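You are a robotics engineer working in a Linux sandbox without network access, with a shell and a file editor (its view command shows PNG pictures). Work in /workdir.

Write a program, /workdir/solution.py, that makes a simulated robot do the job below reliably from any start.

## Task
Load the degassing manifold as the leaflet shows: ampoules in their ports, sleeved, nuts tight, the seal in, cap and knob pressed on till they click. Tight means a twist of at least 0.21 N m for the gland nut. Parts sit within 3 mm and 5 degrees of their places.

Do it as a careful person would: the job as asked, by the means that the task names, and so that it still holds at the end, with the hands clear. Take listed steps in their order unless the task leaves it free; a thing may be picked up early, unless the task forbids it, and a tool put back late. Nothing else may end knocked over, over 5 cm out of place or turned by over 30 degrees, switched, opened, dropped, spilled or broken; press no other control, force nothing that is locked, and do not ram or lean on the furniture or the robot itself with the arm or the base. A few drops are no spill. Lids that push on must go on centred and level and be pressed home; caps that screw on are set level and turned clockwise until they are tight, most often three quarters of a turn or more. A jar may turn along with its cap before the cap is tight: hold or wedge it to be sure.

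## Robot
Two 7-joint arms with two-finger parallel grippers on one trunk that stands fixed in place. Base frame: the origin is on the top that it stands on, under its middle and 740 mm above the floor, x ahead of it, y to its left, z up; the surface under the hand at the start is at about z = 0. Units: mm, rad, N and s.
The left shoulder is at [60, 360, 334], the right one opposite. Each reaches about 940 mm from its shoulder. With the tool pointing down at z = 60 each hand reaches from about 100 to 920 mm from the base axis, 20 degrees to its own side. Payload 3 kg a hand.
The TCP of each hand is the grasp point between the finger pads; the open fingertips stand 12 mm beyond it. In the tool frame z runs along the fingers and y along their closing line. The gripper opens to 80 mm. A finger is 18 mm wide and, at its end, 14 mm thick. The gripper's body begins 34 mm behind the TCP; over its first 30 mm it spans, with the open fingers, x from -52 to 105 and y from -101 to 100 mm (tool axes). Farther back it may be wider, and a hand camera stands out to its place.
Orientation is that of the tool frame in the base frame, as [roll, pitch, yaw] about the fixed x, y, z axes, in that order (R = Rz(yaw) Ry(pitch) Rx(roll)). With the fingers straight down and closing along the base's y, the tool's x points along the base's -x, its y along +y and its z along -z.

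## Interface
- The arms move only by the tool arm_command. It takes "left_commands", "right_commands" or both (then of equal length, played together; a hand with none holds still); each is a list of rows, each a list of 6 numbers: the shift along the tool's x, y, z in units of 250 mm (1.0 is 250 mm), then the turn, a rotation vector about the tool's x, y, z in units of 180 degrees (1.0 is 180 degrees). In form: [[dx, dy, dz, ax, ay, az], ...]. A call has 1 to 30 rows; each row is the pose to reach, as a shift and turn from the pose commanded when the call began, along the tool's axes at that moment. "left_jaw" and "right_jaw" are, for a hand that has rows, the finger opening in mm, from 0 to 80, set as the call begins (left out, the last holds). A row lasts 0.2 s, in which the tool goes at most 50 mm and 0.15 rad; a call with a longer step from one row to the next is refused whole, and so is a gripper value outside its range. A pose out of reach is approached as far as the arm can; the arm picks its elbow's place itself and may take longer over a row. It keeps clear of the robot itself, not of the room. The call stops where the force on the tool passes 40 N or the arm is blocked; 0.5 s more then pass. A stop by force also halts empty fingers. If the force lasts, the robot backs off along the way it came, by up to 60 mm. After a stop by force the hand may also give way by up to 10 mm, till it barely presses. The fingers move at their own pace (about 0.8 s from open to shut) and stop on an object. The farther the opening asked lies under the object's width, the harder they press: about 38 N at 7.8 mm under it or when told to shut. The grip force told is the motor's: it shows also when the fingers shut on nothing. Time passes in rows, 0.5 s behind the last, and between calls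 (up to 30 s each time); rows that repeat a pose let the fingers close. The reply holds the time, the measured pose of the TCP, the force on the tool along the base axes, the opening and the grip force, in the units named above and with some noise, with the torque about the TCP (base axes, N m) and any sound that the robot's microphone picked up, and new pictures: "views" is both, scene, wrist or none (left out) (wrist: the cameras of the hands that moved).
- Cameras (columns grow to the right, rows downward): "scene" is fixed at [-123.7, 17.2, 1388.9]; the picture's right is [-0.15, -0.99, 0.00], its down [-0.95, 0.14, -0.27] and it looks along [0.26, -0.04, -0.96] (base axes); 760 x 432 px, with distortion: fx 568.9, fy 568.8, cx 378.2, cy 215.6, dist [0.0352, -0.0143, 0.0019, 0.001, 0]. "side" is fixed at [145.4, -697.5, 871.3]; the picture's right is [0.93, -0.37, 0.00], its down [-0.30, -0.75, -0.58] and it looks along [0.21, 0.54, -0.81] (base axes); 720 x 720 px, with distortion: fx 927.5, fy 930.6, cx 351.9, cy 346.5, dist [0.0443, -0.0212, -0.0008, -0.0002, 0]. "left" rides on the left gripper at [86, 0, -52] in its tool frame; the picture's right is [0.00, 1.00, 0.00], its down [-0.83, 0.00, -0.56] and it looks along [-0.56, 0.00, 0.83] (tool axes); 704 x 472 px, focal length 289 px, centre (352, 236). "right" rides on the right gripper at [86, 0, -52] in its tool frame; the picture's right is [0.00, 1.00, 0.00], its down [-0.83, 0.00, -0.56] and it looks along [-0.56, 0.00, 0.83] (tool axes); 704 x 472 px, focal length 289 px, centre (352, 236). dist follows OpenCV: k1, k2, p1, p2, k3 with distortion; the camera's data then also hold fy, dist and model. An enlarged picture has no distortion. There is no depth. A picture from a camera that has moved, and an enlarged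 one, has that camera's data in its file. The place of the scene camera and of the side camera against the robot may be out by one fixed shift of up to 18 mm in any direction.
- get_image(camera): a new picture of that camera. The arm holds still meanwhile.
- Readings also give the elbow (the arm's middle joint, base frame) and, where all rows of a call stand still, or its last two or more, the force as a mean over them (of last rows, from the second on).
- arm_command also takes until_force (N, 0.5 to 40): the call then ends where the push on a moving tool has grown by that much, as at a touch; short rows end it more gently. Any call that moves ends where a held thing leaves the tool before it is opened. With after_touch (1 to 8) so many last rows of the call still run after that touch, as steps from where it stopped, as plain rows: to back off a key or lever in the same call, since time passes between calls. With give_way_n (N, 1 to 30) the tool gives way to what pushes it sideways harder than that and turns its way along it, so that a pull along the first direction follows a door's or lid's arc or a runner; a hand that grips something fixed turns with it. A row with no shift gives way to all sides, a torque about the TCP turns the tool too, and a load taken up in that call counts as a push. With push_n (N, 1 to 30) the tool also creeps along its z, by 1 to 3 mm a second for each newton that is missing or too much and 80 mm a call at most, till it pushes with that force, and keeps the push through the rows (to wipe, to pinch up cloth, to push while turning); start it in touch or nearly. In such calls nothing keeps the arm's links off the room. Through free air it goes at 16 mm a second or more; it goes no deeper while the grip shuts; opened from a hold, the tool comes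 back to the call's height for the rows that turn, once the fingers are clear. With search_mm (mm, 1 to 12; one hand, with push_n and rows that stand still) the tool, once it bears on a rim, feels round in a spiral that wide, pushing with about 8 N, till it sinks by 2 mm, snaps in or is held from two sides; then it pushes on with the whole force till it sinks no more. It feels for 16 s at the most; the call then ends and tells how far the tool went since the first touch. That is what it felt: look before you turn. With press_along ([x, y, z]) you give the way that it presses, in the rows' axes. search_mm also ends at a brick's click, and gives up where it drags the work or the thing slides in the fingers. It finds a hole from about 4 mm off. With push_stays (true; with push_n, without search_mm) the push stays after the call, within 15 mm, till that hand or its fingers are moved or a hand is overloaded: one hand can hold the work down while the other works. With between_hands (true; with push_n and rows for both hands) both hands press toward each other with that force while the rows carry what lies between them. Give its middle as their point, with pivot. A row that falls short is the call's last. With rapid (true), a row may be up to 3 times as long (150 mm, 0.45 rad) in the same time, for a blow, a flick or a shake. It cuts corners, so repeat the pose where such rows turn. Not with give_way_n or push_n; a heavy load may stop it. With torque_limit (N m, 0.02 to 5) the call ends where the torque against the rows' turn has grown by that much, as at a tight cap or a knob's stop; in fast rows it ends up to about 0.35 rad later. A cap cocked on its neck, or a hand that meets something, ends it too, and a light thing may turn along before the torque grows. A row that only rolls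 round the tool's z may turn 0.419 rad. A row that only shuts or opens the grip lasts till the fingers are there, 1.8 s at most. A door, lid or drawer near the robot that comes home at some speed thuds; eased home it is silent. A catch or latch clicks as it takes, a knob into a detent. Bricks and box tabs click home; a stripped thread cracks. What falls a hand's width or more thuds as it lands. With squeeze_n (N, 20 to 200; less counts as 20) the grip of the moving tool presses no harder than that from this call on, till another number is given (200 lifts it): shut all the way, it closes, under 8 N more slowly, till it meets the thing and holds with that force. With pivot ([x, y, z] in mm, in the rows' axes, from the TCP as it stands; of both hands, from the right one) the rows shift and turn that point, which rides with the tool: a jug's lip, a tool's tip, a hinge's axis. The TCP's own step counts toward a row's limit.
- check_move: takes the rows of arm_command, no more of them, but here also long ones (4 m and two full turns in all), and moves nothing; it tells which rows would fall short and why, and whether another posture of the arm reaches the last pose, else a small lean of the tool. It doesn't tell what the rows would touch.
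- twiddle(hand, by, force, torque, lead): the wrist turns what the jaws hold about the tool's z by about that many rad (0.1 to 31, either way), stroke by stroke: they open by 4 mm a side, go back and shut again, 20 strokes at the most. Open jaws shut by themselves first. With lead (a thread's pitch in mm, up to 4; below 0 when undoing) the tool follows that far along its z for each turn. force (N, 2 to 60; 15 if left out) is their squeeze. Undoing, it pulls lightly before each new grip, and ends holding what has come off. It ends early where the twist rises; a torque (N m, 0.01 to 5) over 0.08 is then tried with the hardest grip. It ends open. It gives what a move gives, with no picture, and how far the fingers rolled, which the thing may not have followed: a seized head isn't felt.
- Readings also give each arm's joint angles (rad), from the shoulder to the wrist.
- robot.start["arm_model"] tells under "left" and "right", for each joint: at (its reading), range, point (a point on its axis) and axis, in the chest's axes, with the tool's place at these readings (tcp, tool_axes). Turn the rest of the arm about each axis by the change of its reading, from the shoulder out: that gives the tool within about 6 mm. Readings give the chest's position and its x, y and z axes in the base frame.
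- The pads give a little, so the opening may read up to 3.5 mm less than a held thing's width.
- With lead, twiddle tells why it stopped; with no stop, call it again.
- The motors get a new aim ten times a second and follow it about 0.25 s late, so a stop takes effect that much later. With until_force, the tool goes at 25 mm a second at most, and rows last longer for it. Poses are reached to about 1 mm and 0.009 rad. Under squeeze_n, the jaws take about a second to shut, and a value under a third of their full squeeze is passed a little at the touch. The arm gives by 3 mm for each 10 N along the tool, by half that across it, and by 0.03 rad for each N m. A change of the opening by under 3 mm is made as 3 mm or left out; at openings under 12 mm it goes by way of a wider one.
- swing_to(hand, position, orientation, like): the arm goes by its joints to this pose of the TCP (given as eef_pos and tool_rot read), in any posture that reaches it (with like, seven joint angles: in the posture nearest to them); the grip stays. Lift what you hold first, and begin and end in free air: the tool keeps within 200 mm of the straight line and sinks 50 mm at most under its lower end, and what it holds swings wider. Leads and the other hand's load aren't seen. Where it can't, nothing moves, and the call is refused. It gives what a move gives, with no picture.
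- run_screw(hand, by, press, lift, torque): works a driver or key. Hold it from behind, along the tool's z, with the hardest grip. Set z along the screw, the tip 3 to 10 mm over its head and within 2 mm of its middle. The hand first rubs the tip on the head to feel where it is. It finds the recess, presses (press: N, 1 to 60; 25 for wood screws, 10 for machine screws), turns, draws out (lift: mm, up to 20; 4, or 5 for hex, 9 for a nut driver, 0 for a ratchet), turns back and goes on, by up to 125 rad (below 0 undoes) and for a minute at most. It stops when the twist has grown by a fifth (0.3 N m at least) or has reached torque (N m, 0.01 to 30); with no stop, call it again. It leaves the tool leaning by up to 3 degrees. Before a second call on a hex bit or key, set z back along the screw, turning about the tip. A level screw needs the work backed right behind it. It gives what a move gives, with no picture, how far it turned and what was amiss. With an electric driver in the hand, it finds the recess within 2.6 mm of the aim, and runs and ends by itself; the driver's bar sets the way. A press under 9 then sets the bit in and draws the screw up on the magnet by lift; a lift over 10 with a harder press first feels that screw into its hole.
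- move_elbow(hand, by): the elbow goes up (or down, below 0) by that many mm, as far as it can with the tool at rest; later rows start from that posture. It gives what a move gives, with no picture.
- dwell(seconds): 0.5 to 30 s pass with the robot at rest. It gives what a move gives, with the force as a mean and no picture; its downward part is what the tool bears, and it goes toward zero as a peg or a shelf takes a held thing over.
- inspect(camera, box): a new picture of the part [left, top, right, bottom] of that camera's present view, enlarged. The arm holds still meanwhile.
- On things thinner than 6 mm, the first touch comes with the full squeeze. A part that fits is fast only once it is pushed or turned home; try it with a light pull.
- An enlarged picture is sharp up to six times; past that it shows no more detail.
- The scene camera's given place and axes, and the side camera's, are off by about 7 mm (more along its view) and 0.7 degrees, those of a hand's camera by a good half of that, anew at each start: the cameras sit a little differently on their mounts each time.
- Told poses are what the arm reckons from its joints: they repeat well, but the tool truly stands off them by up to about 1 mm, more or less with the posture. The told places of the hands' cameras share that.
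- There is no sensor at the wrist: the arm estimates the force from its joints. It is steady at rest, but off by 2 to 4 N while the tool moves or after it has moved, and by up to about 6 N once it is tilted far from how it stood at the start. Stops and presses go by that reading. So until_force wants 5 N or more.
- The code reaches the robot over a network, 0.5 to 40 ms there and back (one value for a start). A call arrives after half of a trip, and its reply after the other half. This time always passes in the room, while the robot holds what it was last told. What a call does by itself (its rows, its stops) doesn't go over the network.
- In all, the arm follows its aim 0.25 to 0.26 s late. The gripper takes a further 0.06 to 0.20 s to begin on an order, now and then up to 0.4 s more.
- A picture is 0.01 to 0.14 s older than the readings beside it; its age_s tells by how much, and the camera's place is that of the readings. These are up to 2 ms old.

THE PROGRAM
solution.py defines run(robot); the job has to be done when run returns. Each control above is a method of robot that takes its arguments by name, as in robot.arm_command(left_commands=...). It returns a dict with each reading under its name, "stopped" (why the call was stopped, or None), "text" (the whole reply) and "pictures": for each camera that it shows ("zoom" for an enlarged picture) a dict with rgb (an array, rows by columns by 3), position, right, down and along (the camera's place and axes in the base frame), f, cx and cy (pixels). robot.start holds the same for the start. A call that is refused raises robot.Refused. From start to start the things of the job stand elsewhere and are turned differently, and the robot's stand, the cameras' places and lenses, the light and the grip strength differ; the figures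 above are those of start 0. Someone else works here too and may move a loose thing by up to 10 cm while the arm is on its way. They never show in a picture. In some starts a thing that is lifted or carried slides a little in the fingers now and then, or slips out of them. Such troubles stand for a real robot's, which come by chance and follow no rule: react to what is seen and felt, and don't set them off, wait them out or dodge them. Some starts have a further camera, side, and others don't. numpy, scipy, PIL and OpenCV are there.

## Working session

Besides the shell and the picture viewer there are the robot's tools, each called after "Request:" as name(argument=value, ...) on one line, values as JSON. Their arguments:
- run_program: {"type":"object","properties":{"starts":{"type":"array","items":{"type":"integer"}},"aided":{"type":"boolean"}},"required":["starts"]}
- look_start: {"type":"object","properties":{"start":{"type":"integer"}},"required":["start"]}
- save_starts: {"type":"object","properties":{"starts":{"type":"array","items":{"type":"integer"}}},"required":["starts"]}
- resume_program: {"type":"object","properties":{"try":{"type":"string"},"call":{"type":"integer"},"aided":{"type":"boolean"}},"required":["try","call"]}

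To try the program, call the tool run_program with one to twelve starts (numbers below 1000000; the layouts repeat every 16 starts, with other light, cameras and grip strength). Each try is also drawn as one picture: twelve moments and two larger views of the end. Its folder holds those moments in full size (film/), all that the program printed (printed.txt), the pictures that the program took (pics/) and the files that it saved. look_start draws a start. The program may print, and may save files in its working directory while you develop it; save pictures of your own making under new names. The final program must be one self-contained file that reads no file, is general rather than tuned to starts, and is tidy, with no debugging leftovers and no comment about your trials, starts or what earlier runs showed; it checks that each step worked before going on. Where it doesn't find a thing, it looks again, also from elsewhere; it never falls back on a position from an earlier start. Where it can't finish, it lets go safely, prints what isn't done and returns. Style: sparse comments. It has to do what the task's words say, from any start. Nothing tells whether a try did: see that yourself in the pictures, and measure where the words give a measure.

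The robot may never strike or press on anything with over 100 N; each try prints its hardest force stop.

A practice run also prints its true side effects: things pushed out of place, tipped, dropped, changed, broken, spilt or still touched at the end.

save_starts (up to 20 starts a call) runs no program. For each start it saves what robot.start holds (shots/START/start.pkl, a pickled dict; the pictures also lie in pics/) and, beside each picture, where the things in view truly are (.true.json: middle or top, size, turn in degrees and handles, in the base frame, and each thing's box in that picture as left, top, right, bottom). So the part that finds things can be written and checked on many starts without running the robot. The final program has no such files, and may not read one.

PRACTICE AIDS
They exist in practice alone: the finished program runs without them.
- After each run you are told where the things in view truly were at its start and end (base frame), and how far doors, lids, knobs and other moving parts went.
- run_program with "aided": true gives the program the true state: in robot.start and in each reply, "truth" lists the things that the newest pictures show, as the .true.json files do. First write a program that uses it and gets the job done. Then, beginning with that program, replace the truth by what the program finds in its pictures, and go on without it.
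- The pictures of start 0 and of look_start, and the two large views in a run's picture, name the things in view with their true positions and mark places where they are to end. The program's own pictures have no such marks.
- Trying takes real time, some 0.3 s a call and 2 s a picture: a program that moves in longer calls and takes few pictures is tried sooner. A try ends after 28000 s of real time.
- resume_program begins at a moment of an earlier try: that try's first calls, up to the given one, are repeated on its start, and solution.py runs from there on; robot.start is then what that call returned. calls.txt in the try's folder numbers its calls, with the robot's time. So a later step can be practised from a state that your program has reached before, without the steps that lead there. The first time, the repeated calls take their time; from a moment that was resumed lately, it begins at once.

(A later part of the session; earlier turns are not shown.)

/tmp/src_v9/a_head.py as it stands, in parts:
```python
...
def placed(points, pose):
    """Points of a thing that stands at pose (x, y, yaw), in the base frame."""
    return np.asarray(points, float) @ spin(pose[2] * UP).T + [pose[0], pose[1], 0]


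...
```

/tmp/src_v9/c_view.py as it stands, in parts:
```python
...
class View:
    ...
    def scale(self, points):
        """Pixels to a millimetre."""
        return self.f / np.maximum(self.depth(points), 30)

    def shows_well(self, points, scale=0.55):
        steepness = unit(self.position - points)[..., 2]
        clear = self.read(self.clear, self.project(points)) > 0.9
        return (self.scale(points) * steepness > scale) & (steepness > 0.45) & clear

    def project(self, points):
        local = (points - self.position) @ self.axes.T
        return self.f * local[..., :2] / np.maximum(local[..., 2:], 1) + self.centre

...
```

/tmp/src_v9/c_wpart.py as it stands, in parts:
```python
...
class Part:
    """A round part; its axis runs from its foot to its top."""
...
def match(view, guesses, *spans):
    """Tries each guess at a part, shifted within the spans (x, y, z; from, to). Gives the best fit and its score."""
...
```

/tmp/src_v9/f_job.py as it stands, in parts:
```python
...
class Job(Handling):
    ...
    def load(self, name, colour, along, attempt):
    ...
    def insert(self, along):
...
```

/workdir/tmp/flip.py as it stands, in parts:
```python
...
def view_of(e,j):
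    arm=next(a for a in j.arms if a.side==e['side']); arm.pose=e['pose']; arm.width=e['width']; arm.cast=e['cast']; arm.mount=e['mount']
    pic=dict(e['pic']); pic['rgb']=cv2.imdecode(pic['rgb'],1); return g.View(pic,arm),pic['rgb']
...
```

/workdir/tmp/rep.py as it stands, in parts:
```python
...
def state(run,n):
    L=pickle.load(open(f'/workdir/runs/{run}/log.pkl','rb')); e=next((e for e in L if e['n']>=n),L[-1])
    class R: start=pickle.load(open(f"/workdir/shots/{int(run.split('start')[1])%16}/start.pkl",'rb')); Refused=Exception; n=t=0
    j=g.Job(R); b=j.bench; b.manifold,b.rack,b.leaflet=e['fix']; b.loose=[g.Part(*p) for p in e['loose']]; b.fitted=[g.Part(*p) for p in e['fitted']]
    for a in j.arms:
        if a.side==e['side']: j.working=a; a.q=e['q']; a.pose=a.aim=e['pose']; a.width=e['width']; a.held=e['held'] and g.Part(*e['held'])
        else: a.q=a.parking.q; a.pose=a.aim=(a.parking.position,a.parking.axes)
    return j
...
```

View /workdir/runs/055_start290/film.png

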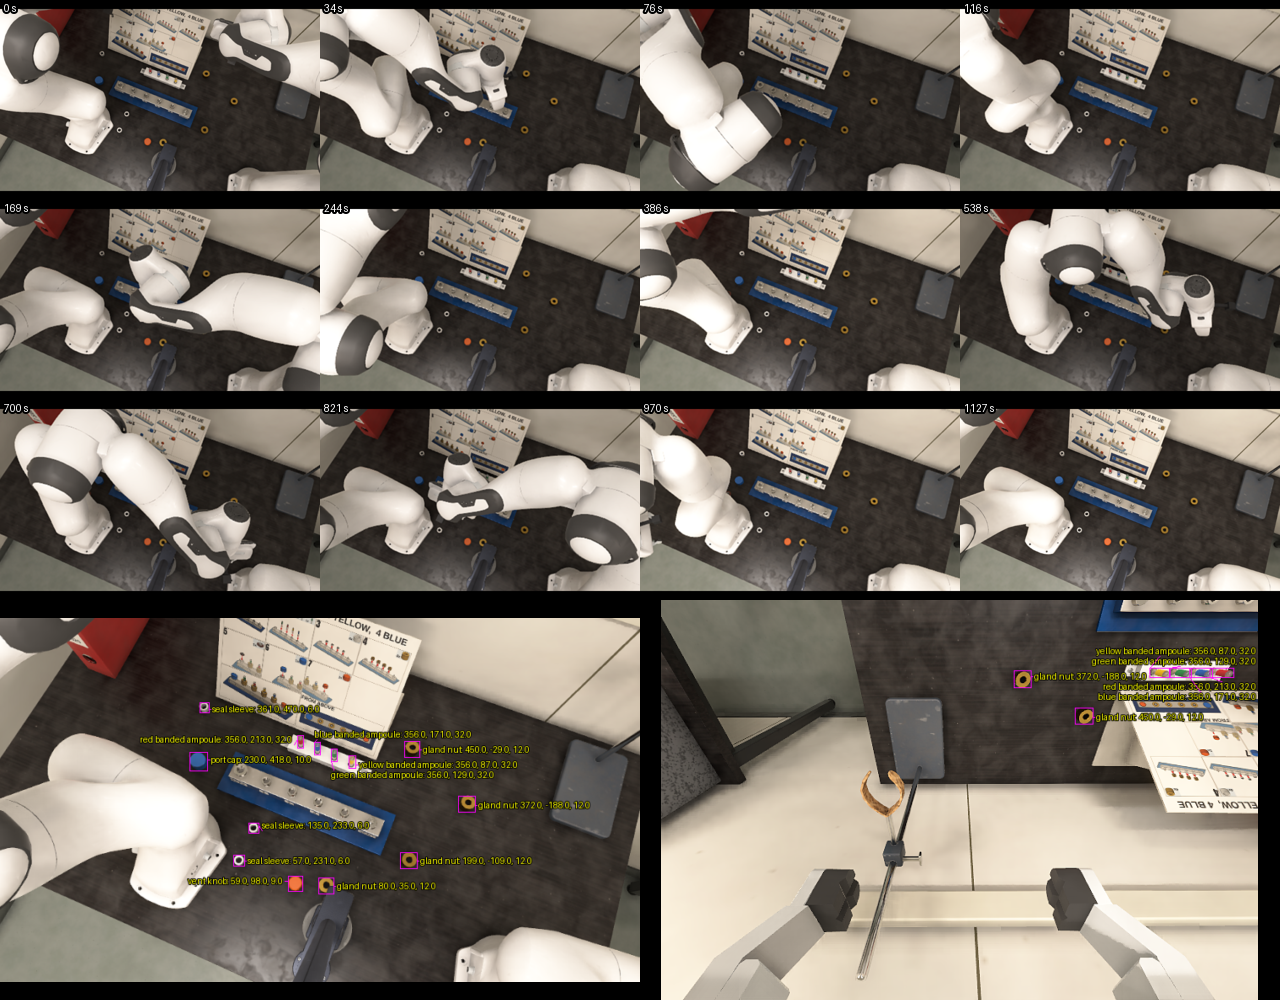

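```bash
cd /workdir && cat > tmp/am.py <<'E'
import sys,glob; sys.path.insert(0,'/workdir/tmp')
from flip import *
run='055_start290'; L=pickle.load(open(f'/workdir/runs/{run}/log.pkl','rb')); j=state(run,100); tiles=[]
for e in L[:40]:
    if e['by'] not in ('scan','<listcomp>','gaze'): continue
    v,rgb=view_of(e,j); holes=g.placed(j.bench.HOLES,j.bench.rack); r=[]
    for h in holes:
        if v.shows_well(h+45*g.UP):
            p,s=g.match(v,[g.Part('ampoule',c,h,g.UP) for c in g.LEAFLET_COLOURS],(-7,7),(-7,7),(0,0)); r.append((p.colour,np.round(p.foot[:2]-h[:2]).tolist(),round(s,2)))
        else: r.append(None)
    if any(r):
        print(e['n'],e['by'],np.round(v.position),r)
        if len(tiles)<4:
            x,y=v.project(holes.mean(0)+45*g.UP).astype(int); R=int(110*v.scale(holes[0])); im=cv2.copyMakeBorder(rgb,400,400,400,400,0)[y+400-R:y+400+R,x+400-R:x+400+R]; tiles.append(cv2.resize(im,(360,360))[...,::-1])
cv2.imwrite('/workdir/tmp/o.png',np.hstack(tiles))
E
python3 tmp/am.py; grep -v "  swing" runs/055_start260/out.txt | awk '$1>=66 && $1<=300' | cut -c1-230 | head -90
```

```text
20 scan [236. -17. 419.] [('green', [-5.0, -4.0], np.float64(0.47)), ('green', [2.0, 0.0], np.float64(0.85)), ('blue', [2.0, 2.0], np.float64(0.9)), None]
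21 scan [236. -17. 419.] [('yellow', [1.0, 0.0], np.float64(0.85)), ('green', [1.0, 0.0], np.float64(0.89)), ('blue', [0.0, 0.0], np.float64(0.92)), None]
33 scan [230. 247. 417.] [None, ('green', [-0.0, 0.0], np.float64(0.82)), ('blue', [0.0, 0.0], np.float64(0.88)), ('red', [1.0, -0.0], np.float64(0.86))]
34 scan [230. 247. 417.] [None, ('green', [-0.0, 0.0], np.float64(0.87)), ('blue', [0.0, 0.0], np.float64(0.84)), ('red', [0.0, -0.0], np.float64(0.86))]
47 gaze [540. -64. 280.] [('yellow', [0.0, -2.0], np.float64(0.94)), ('green', [0.0, -1.0], np.float64(0.9)), None, None]
99 gaze [266. 153. 281.] [('yellow', [2.0, 0.0], np.float64(0.89)), ('green', [2.0, 0.0], np.float64(0.87)), ('blue', [2.0, 0.0], np.float64(0.88)), ('red', [2.0, 0.0], np.float64(0.86))]
102 gaze [142.  26. 281.] [None, None, ('blue', [0.0, 0.0], np.float64(0.85)), None]
105 gaze [259.   1. 281.] [('yellow', [0.0, -0.0], np.float64(0.94)), ('green', [0.0, -0.0], np.float64(0.89)), ('blue', [1.0, 1.0], np.float64(0.93)), ('red', [1.0, 1.0], np.float64(0.92))]
108 gaze [261. 387. 281.] [('yellow', [2.0, 1.0], np.float64(0.92)), ('green', [2.0, 1.0], np.float64(0.89)), ('blue', [2.0, 0.0], np.float64(0.58)), None]
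182 gaze [254. 153. 211.] [('yellow', [1.0, 0.0], np.float64(0.94)), ('green', [2.0, 0.0], np.float64(0.89)), ('blue', [2.0, 0.0], np.float64(0.88)), None]
185 gaze [278. 136. 216.] [('yellow', [1.0, 0.0], np.float64(0.94)), ('green', [1.0, 0.0], np.float64(0.79)), ('blue', [2.0, 0.0], np.float64(0.89)), ('red', [2.0, 0.0], np.float64(0.91))]
66 104.0 approach <brass nut [ 302.9 -428.     0. ] [0. 0. 1.]> <brass nut [ 302.5 -429.3    0. ] [0. 0. 1.]> <left cost 1.3 at [ 303. -428.   71.] z [-0.11 -0.27 -0.96] y [ 0.92 -0.38  0.  ] open 46.0>
71 111.1 picked <brass nut [ 2.8 -0.1 16.1] [-0.3   0.01 -0.96]> 30.8
72 115.2 swing_to ['stopped (left hand): the held thing left the tool; the commanded pose ']
73 116.7 MISHAP clear_corners 0 the part slipped out of the fingers
73 116.7 gaze [ 237.82 -276.52   12.  ] 280 [('nut', 'brass')]
76 121.2 gaze [ 387.69 -390.75   12.  ] 280 [('knob', 'orange')]
79 141.0 free <orange knob [ 213.2 -303.1    0. ] [0. 0. 1.]> <left cost 1.9 at [ 215. -303.   71.] z [-0.29 -0.08 -0.96] y [ 0.26 -0.97  0.  ] open 46.0>
82 155.1 MISHAP clear_corners 1 the knob has been moved
82 155.1 gaze [ 224.88 -293.9    12.  ] 280 [('knob', 'orange')]
85 160.3 free <orange knob [ 212.7 -302.7    0. ] [0. 0. 1.]> <left cost 2.0 at [ 213. -303.   71.] z [ 0.  0. -1.] y [ 0.26 -0.97  0.  ] open 46.0>
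88 166.5 MISHAP clear_corners 2 the knob has been moved
88 166.5 gaze [ 224.88 -293.9    12.  ] 280 [('knob', 'orange')]
91 170.9 free <orange knob [ 212.6 -303.3    0. ] [0. 0. 1.]> <left cost 2.1 at [ 213. -303.   71.] z [ 0.  0. -1.] y [-0.26 -0.97  0.  ] open 46.0>
94 177.8 MISHAP clear_corners 3 the knob has been moved
94 177.8 gaze [ 224.88 -293.9    12.  ] 280 [('knob', 'orange')]
97 183.0 gaze [ 282.57 -483.41   12.  ] 280 [('knob', 'orange')]
100 187.1 free <orange knob [ 213.2 -304.     0. ] [0. 0. 1.]> <left cost 2.8 at [ 213. -304.   71.] z [ 0.  0. -1.] y [ 0.71 -0.71  0.  ] open 46.0>
103 195.4 MISHAP clear_corners 4 the knob has been moved
103 195.4 gaze [ 224.88 -293.9    12.  ] 280 [('knob', 'orange')]
106 199.1 free <orange knob [ 213.2 -302.8    0. ] [0. 0. 1.]> <left cost 2.4 at [ 216. -303.   71.] z [-0.43  0.06 -0.9 ] y [-0.13 -0.99  0.  ] open 46.0>
109 207.6 MISHAP clear_corners 5 the knob has been moved
109 207.6 gaze [ 224.88 -293.9    12.  ] 280 [('knob', 'orange')]
112 213.4 free <orange knob [ 212.9 -303.1    0. ] [0. 0. 1.]> <left cost 3.0 at [ 214. -302.   71.] z [-0.23 -0.18 -0.96] y [ 0.61 -0.79  0.  ] open 46.0>
115 220.9 MISHAP clear_corners 6 the knob has been moved
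115 220.9 gaze [ 224.88 -293.9    12.  ] 280 [('knob', 'orange')]
118 225.2 free <orange knob [ 212.8 -303.     0. ] [0. 0. 1.]> <left cost 3.3 at [ 215. -302.   71.] z [-0.38 -0.22 -0.9 ] y [ 0.5  -0.87  0.  ] open 46.0>
121 234.3 MISHAP clear_corners 7 the knob has been moved
121 234.3 gaze [ 224.88 -293.9    12.  ] 280 [('knob', 'orange')]
124 239.7 gaze [  76.43 -180.34   12.  ] 280 [('knob', 'orange')]
127 243.5 gaze [ 324.44 -483.31   12.  ] 280 [('knob', 'orange')]
131 252.5 gaze [ 422.94 -294.1    12.  ] 280 [('knob', 'orange')]
135 257.5 gaze [ -79.47 -197.35   12.  ] 280 [('knob', 'orange')]
141 276.5 gaze [ -54.44 -518.87   12.  ] 280 [('knob', 'orange')]
147 293.4 gaze [407.86  82.88  12.  ] 280 [('knob', 'orange')]
152 305.0 gaze [ 645.42 -317.9    12.  ] 280 [('knob', 'orange')]
156 310.1 gaze [ 44.67 140.69  12.  ] 280 [('knob', 'orange')]
160 316.6 gaze [ 619.09 -514.53   12.  ] 280 [('knob', 'orange')]
164 323.1 gaze [445.15 267.9   12.  ] 280 [('knob', 'orange')]
168 329.1 gaze [-95.45 249.11  12.  ] 280 [('knob', 'orange')]
174 344.0 gaze [327.33 436.02  12.  ] 280 [('knob', 'orange')]
178 352.6 gaze [676.67 253.35  12.  ] 280 [('knob', 'orange')]
183 360.6 gaze [-110.    400.02   12.  ] 280 [('knob', 'orange')]
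186 REFUSED swing_to {'position': array([ 92.33, 375.97, 634.57]), 'like': array([-1.21, -1.15,  0.02,  2.  ,  0.09,  2.48,  0.29])} it found no way there; nothing moved
191 374.6 gaze [145.22 495.24  12.  ] 280 [('knob', 'orange')]
195 379.9 gaze [ 211.36 -299.07   12.  ] 215 [('knob', 'orange')]
199 388.3 gaze [ 263.33 -434.65   12.  ] 215 [('knob', 'orange')]
202 402.6 free <orange knob [ 213.3 -303.     0. ] [0. 0. 1.]> <left cost 4.1 at [ 218. -300.   71.] z [-0.49 -0.28 -0.83] y [-0.5   0.87  0.  ] open 46.0>
205 410.8 MISHAP clear_corners 8 the knob has been moved
205 410.8 gaze [ 224.88 -293.9    12.  ] 280 [('knob', 'orange')]
208 414.4 gaze [ 273.89 -487.76   12.  ] 280 [('knob', 'orange')]
211 418.4 free <orange knob [ 213.5 -303.8    0. ] [0. 0. 1.]> <left cost 4.2 at [ 219. -301.   71.] z [-0.49 -0.28 -0.83] y [-0.5   0.87  0.  ] open 46.0>
214 427.9 MISHAP clear_corners 9 the knob has been moved
214 427.9 gaze [ 224.88 -293.9    12.  ] 280 [('knob', 'orange')]
217 431.4 gaze [  73.33 -180.72   12.  ] 280 [('knob', 'orange')]
221 436.6 free <orange knob [ 212.6 -304.     0. ] [0. 0. 1.]> <left cost 4.9 at [ 216. -305.   71.] z [-0.51  0.14 -0.85] y [-0.26 -0.97  0.  ] open 46.0>
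225 450.0 MISHAP clear_corners 10 the knob has been moved
225 450.0 gaze [ 224.88 -293.9    12.  ] 280 [('knob', 'orange')]
228 455.6 free <orange knob [ 213.  -303.1    0. ] [0. 0. 1.]> <left cost 4.7 at [ 217. -301.   71.] z [-0.59 -0.34 -0.73] y [-0.5   0.87  0.  ] open 46.0>
231 464.1 MISHAP clear_corners 11 the knob has been moved
231 464.1 gaze [ 224.88 -293.9    12.  ] 280 [('knob', 'orange')]
234 467.6 gaze [ 320.24 -451.69   12.  ] 280 [('knob', 'orange')]
237 474.4 free <orange knob [ 213.7 -303.3    0. ] [0. 0. 1.]> <right cost 5.2 at [ 215. -303.   71.] z [-0.29 -0.04 -0.96] y [ 0.13 -0.99  0.  ] open 46.0>
243 493.5 MISHAP clear_corners 12 the knob has been moved
243 493.5 gaze [ 224.88 -293.9    12.  ] 280 [('knob', 'orange')]
249 504.9 gaze [ 326.57 -458.84   12.  ] 280 [('knob', 'orange')]
252 508.7 free <orange knob [ 213.1 -303.2    0. ] [0. 0. 1.]> <left cost 5.9 at [ 217. -301.   71.] z [-0.59 -0.34 -0.73] y [-0.5   0.87  0.  ] open 46.0>
256 519.6 MISHAP clear_corners 13 the knob has been moved
256 519.6 gaze [ 224.88 -293.9    12.  ] 280 [('knob', 'orange')]
260 523.9 free <orange knob [ 214.6 -302.7    0. ] [0. 0. 1.]> <right cost 5.5 at [ 216. -303.   71.] z [-0.29 -0.04 -0.96] y [ 0.13 -0.99  0.  ] open 46.0>
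266 540.5 MISHAP clear_corners 14 the knob has been moved
266 540.5 gaze [ 224.88 -293.9    12.  ] 280 [('knob', 'orange')]
272 552.6 gaze [ 278.  -485.7   12. ] 280 [('knob', 'orange')]
275 556.8 free <orange knob [ 213.3 -303.6    0. ] [0. 0. 1.]> <right cost 6.3 at [ 217. -302.   71.] z [-0.59 -0.34 -0.73] y [-0.5   0.87  0.  ] open 46.0>
280 571.1 approach <orange knob [ 213.3 -303.6    0. ] [0. 0. 1.]> <orange knob [ 213.4 -302.7    0. ] [0. 0. 1.]> <right cost 6.3 at [ 217. -301.   71.] z [-0.59 -0.34 -0.73] y [-0.5   0.87  0.  ] open 46.0>
285 578.2 picked <orange knob [-7.9  0.  14.9] [ 0.68 -0.   -0.73]> 28.9
292 590.1 put <orange knob [ 461.3 -200.     0. ] [0. 0. 1.]> <right cost 1.1 at [ 459. -196.   71.] z [ 0.34 -0.59 -0.73] y [-0.87 -0.5   0.  ] open 44.9>
292 590.1 == load ampoule green 93 0 cpu 181.8
296 596.1 approach <green ampoule [455.5 -21.3   0. ] [0. 0. 1.]> <green ampoule [456.  -20.5   0. ] [0. 0. 1.]> <right cost 2.4 at [456. -21. 100.] z [ 0.  0. -1.] y [-1.  0.  0.] open 28.0>
```

View /workdir/tmp/o.png

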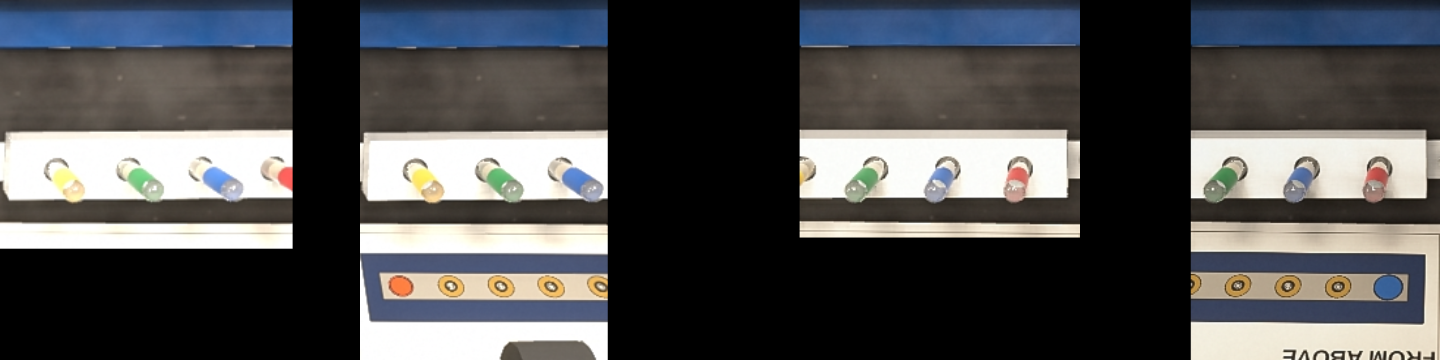

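```bash
cd /workdir && wc -l src/*.py && cat src/d_bench.py
```

```text
   99 src/a_head.py
  270 src/b_arm.py
  226 src/c_view.py
  142 src/c_wpart.py
  242 src/d_bench.py
  312 src/e_rig.py
  454 src/f_job.py
 1745 total
class Bench:
    """What is known of the things on the bench, and how it is found in pictures."""

    HOLES = grid([0], [-63, -21, 21, 63], [0])
    LEAFLET_FACE = np.array([[1, 0, 0], [0, 1, 0], [0.51, 0, 1]])
    FAIR_MATCH = 0.45

    def __init__(self, trunk_corners):
        self.trunk_corners = trunk_corners
        self.manifold = self.rack = self.leaflet = None
        self.loose, self.fitted, self.last_axis = [], [], {}

    def place(self, along, z=0.0):
        return placed([0, along, z], self.manifold)

    def floor(self, point):
        """The spot under a point that a part would rest on."""
        tops = [b.top for b in self.fixtures() if b.top < point[2] and gap([b], point[None] * [1, 1, 0]) < 0]
        return np.r_[point[:2], max(tops, default=0)]

    def perches(self):
        """Spots on the manifold's bar and on the rack where a fallen part may have stayed."""
        return np.vstack([placed(grid([0], np.arange(-124, 125, 62), [48]), self.manifold),
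                          placed(grid([0], np.arange(-84, 85, 42), [35]), self.rack)])

    def named(self, name, colour):
        return [p for p in self.loose if (p.kind, p.colour) == (name, colour)]

    def fitted_at(self, along, name):
        return next((p for p in self.fitted if p.kind == name and apart(p.foot, self.place(along)) < 9), None)

    def missing(self):
        known = [(p.kind, p.colour) for p in self.loose + self.fitted]
        wanted = [(name, colour) for name, colour, _ in STEPS]
        return [sort for sort in dict.fromkeys(wanted) if known.count(sort) < wanted.count(sort)]

    def on_manifold(self):
        return [Part(name, None, self.place(along), UP) for along, name in FITTINGS.items()] + self.fitted

    def at(self, along):
        """The solids that stand at one place of the manifold."""
        spot = self.place(along)
        top, radius = {GAUGE: (58, 15), VENT: (66, 12)}.get(along, (54, 11))
        return [Prism(*spot[:2], top, radius)] + [p.prism for p in self.fitted if apart(p.foot, spot) < 20]

    def fixtures(self):
        x, y, yaw = self.manifold
        return [Prism(x, y, 10, 0, 50, 200, yaw), Prism(x, y, 38, 0, 20, 180, yaw),
                Prism(*self.rack[:2], 26, 0, 19, 90, self.rack[2]), Prism(*self.rack[:2], 7, 0, 13, 114, self.rack[2]),
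                Prism(*placed([96, 0, 0], self.leaflet)[:2], 275, 0, 106, 220, self.leaflet[2], 0.5)]

    def things(self):
        if self.manifold is None:
            return [Prism(650, 0, 330, 0, 400, 900)]
        x, y, _ = self.manifold
        # The room beside and behind the work is not looked at, so the arms stay out of it.
        beyond = [Prism(x + 500, y + side * 720, 420, 0, 400, 200) for side in (-1, 1)]
        beyond += [Prism(0, side * (max(side * y + 720, 520) + 200), 2000, 0, 2000, 200) for side in (-1, 1)]
        beyond += [Prism(x + 580, y, 2000, 0, 200, 2000)]
        load = [b for along in FITTINGS for b in self.at(along)]
        return self.fixtures() + beyond + load + [p.prism for p in self.loose]

    def extent(self, step):
        """The x and y values that the bench is searched over."""
        return np.arange(-110, self.leaflet[0] + 160, step), self.manifold[1] + np.arange(-560, 561, step)

    def find_fixtures(self, views):
        """Finds the manifold, the rack and the leaflet roughly, and tells whether all three were there."""
        border = lambda *size: frame(*size, step=20)[:, :3]
        face = lambda ys, zs: grid([0], ys, zs) @ self.LEAFLET_FACE
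        yaws, ys, zs = np.linspace(-0.6, 0.6, 13), np.linspace(-200, 200, 11), np.linspace(20, 180, 5)
        plate = [("blue", border(43, 193, 10), 1), ("blue", border(58, 208, 0), -1),
                 ("white", border(12, 170, 38), 0.5)]
        manifold, plate_fit = find_pattern(views, plate, np.arange(150, 600, 12), np.arange(-400, 401, 12), yaws)
        x, y, yaw = manifold
        abreast, turns = y + np.arange(-200, 201, 8), yaws[3:-3]
        beside = np.vstack([grid([-26, 26], np.linspace(-80, 80, 9), [12]), grid([-10, 0, 10], [-120, 120], [0])])
        rack = [("white", border(14, 85, 25), 1), ("white", beside, -1), ("blue", border(30, 100, 10), -1)]
        rack, rack_fit = find_pattern(views, rack, x + np.arange(-200, 250, 8), abreast, yaw + turns)
        leaflet = [("white", np.vstack([face(ys, [8]), face([-204, 204], zs)]), 1),
                   ("white", np.vstack([face(ys, [0]) - [10, 0, 0], face([-220, 220], zs)]), -1)]
        leaflet, leaflet_fit = find_pattern(views, leaflet, x + np.arange(80, 350, 8), abreast, turns)
        if min(plate_fit / 2, rack_fit, leaflet_fit) > 0.3:
            self.manifold, self.rack, self.leaflet = manifold, rack, leaflet
        return self.manifold is not None

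    def refine_fixtures(self, views):
        def refine(pose, edges, solid):
            pivot, shown = pose * [1, 1, 0], {}
            for view in views:
                shown[view] = found = view.unhidden(moved(edges, spin(pose[2] * UP), pivot))
                if solid:
                    found[:, 2] *= (np.cross(found[:, 3:], UP) * (view.position - found[:, :3])).sum(1) < 0
            shift, turn, _ = fit_pose(views, shown, pivot, np.array([10, 10, 0, 0.05]), (14, 8, 4, 3), "white")
            return pose + np.r_[shift[:2], turn]

        half_rack = np.vstack([line([18, -89, 25], [18, 89, 25]), line([12, 113, 3], [-12, 113, 3], 1)])
        self.rack = refine(self.rack, np.vstack([half_rack, moved(half_rack, spin(np.pi * UP), 0)]), True)
        corners = np.array([[0, 210, 200], [0, 210, 0], [0, -210, 0], [0, -210, 200]]) @ self.LEAFLET_FACE
        self.leaflet = refine(self.leaflet, np.vstack([line(a, b) for a, b in zip(corners, corners[1:])]), False)

    def manifold_edges(self, view, hiding=()):
        """The edges of the manifold and its load that show in a view."""
        parts, hiding, edges = self.on_manifold(), list(hiding), []
        for part in sorted(parts, key=lambda p: np.linalg.norm(p.focus - view.position)):
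            capped = any(p.kind in ("nut", "cap") and p is not part and apart(p.foot, part.foot) < 9 for p in parts)
            if part.kind != "ampoule" and not capped:
                edges.append(view.unhidden(part.outline(view.position)[0], hiding))
            hiding.append(part.hull())
        for half_x, half_y, top in ((20, 180, 38), (50, 200, 10)):
            border = moved(frame(half_x, half_y, top), spin(self.manifold[2] * UP), self.place(0))
            edges.append(view.unhidden(border, hiding))
            hiding.append(placed(grid([-half_x, half_x], [-half_y, half_y], [10, top]), self.manifold))
        return np.vstack(edges)

    def fit_mount(self, views):
        """How a camera sits on its hand, from views taken round the tool's axis. Also sets the manifold right."""
        def model(view, values):
            view.correct(values[:6])
            return moved(edges[view], spin(values[8] * UP), np.r_[values[6:8], 0])

        prior = values = np.r_[np.zeros(6), self.manifold]
        leeway = np.array([4, 4, 4, 0.006, 0.006, 0.006, 10, 10, 0.05])
        for top, reaches, colour in ((11, (25, 15, 8, 5), "blue"), (39, (4, 3, 2), None), (99, (1.5, 1, 1), None)):
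            back = spin(-self.manifold[2] * UP)
            edges = {view: moved(self.manifold_edges(view), back, -back @ self.place(0)) for view in views}
            edges = {view: found[found[:, 2] < top] for view, found in edges.items()}
            values, share = fit_edges(views, model, values, prior, leeway, reaches, colour)
            self.manifold = values[6:]
        if not share > 0.5:
            self.manifold = prior[6:]
            raise Mishap("the manifold is not seen clearly")
        return values[:6]

    def find_place(self, view, along, hiding):
        """Sets the manifold, which may have shifted, where this view and the arm's readings have one of its places."""
        edges = self.manifold_edges(view, hiding)
        shifts = grid(np.arange(-6, 6.1, 0.5), np.arange(-6, 6.1, 0.5), [0])
        rough = shifts[(view.support(edges, shifts).sum(1) - 0.3 * (shifts ** 2).sum(1)).argmax()]
        pivot = self.place(along) + rough
        edges = {view: edges + np.r_[rough, 0, 0, 0]}
        shift, _, share = fit_pose([view], edges, pivot, np.array([1.5, 1.5, 0.4, 0.01]), (1.5, 1, 0.7))
        if not share > 0.35:
            raise Mishap("its place is not seen clearly")
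        shift = (rough + shift) * [1, 1, 0]
        self.manifold, self.fitted = self.manifold + shift, [p.moved(shift) for p in self.fitted]

    def recognise(self, view, guesses, span):
        """Notes down the part, if one of the guesses fits the view within span of where it is."""
        part, score = match(view, guesses, (-span, span), (-span, span), (0, 0))
        if score < self.FAIR_MATCH or view.read(view.clear, view.project(part.hull())).mean() < 0.7:
            return None
        solids = self.fixtures()[:-1] + [b for along in FITTINGS for b in self.at(along)]
        if part.kind != "ampoule" and gap(solids, part.middle[None]) < 4:
            return None
        if part.lying:
            turned = [part.turned(turn * UP) for turn in np.linspace(-0.2, 0.2, 7)]
            part, score = match(view, turned, (-2, 2), (-2, 2), (0, 0))
            if not view.pinned(part.outline(view.position)[0]):
                return None
            # From the side, its two ends look much alike.
            if part.axis @ self.last_axis.get(part.kind, part.axis) < -0.8:
                flipped, other = match(view, [part.flipped], (-2, 2), (-2, 2), (0, 0))
                part = flipped if other > score - 0.15 else part
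        return self.add(adjust(view, part, (3, 3, 0, 0.1 * part.lying)))

    def add(self, part):
        self.loose = [p for p in self.loose if np.linalg.norm(p.middle - part.middle) > 17] + [part]
        if part.lying:
            self.last_axis[part.kind] = part.axis
        return part

    def identify(self, view, part):
        """Sees from close by what is there where a part was, and which way up."""
        near = [p for p in self.loose if np.linalg.norm(p.middle - part.middle) < 17]
        self.loose = [p for p in self.loose if p not in near]
        fallen = [p for p in self.guesses(part.focus, [(part.kind, part.colour)]) if p.kind == part.kind]
        return self.recognise(view, [part, *near, *fallen] + [part.flipped] * (part.kind in ONE_WAY_UP), 10)

    def guesses(self, spot, fallen):
        """The ways in which a part may stand over a spot, or one of the fallen sorts may have landed there."""
        floors = {self.floor(spot + step)[2] if fallen else 0 for step in ring(15, 0, count=4)}
        parts = [Part(name, kind.colour, spot, UP) for name, kind in KINDS.items() if kind.colour]
        for name, colour in fallen:
            tilts = [] if name == "ampoule" or not any(floors) else [0.45, 0.9]
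            axes = [axis for tilt in tilts for axis in ring(np.sin(tilt), np.cos(tilt), count=12)]
            axes += [-axis for axis in (UP, *axes) if name in ONE_WAY_UP]
            axes += [axis for axis in ring(1, 0, count=24) if name not in ("ampoule", "seal")]
            parts += [Part(name, colour, spot, axis) for axis in axes]
        parts = [part.resting(np.r_[spot[:2], z]) for part in parts for z in floors]
        return [part.moved((spot - part.focus) * [1, 1, 0]) for part in parts]

    def solids(self):
        """The corners of what may hide a loose part."""
        leaflet = placed(grid([0, 190], [-210, 210], [0, 265]) @ self.LEAFLET_FACE, self.leaflet)
        rack = [block(self.rack, 18, 89, 25), block(self.rack, 12, 113, 5)]
        manifold = [block(self.manifold, 20, 180, 38)] + [p.hull() for p in self.on_manifold()]
        return [*self.trunk_corners, leaflet, *rack, *manifold]

    def in_sight(self, view, spots, scale):
        hidden = np.maximum(view.cover(self.solids(), 2), cv2.dilate(1 - view.clear, np.ones((25, 25))))
        return view.shows_well(spots, scale) & (view.read(hidden, view.project(spots)) < 0.5)

    def find_parts(self, view, thorough=False):
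        """Brings the loose parts up to date from a view. A thorough look also finds those that have fallen."""
        hiding = self.solids()
        hidden = view.cover(hiding, 2)
        for part in list(self.loose):
            spot = part.middle * [1, 1, 0]
            if part in self.loose and view.shows_well(part.hull()).all() and not view.read(hidden, view.project(spot)):
                self.loose.remove(part)
                self.recognise(view, [part], 10)
        for hole in placed(self.HOLES, self.rack):
            colours = [colour for name, colour in self.missing() if name == "ampoule"]
            if colours and view.shows_well(hole + 45 * UP) and gap([p.prism for p in self.loose], hole[None]) > 3:
                self.recognise(view, [Part("ampoule", colour, hole, UP) for colour in LEAFLET_COLOURS], 7)
        if not thorough:
            hiding.append(block(self.manifold, 50, 200, 10))
        for spot in self.busy_spots(view, hiding):
            self.examine(view, spot, self.missing() if thorough else [])

    def examine(self, view, spot, fallen):
        rough, score = match(view, self.guesses(spot, fallen), (-16, 16), (-16, 16), (0, 0))
        if score > 0:
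            self.recognise(view, self.guesses(rough.focus, fallen), 10)

    def busy_spots(self, view, hiding):
        """Spots of the bench, one after the other, where the view has edges that nothing known accounts for."""
        xs, ys = self.extent(3)
        spots = grid(xs, ys, [12])
        pixels, weight = view.project(spots), view.shows_well(spots) * view.scale(spots)
        edges = cv2.GaussianBlur(ramp(view.edge_maps().max(0), 0.5, 1), (0, 0), 1.5) * (1 - view.cover(hiding, 3))
        for _ in range(60):
            unknown = edges * (1 - view.cover([p.hull() for p in self.loose], 5))
            busy = cv2.GaussianBlur((view.read(unknown, pixels) * weight).reshape(len(xs), -1), (0, 0), 3.5)
            if busy.max() < 0.07:
                return
            spot = spots[busy.argmax()]
            weight = weight * (np.linalg.norm(spots - spot, axis=1) > 18)
            yield spot
```

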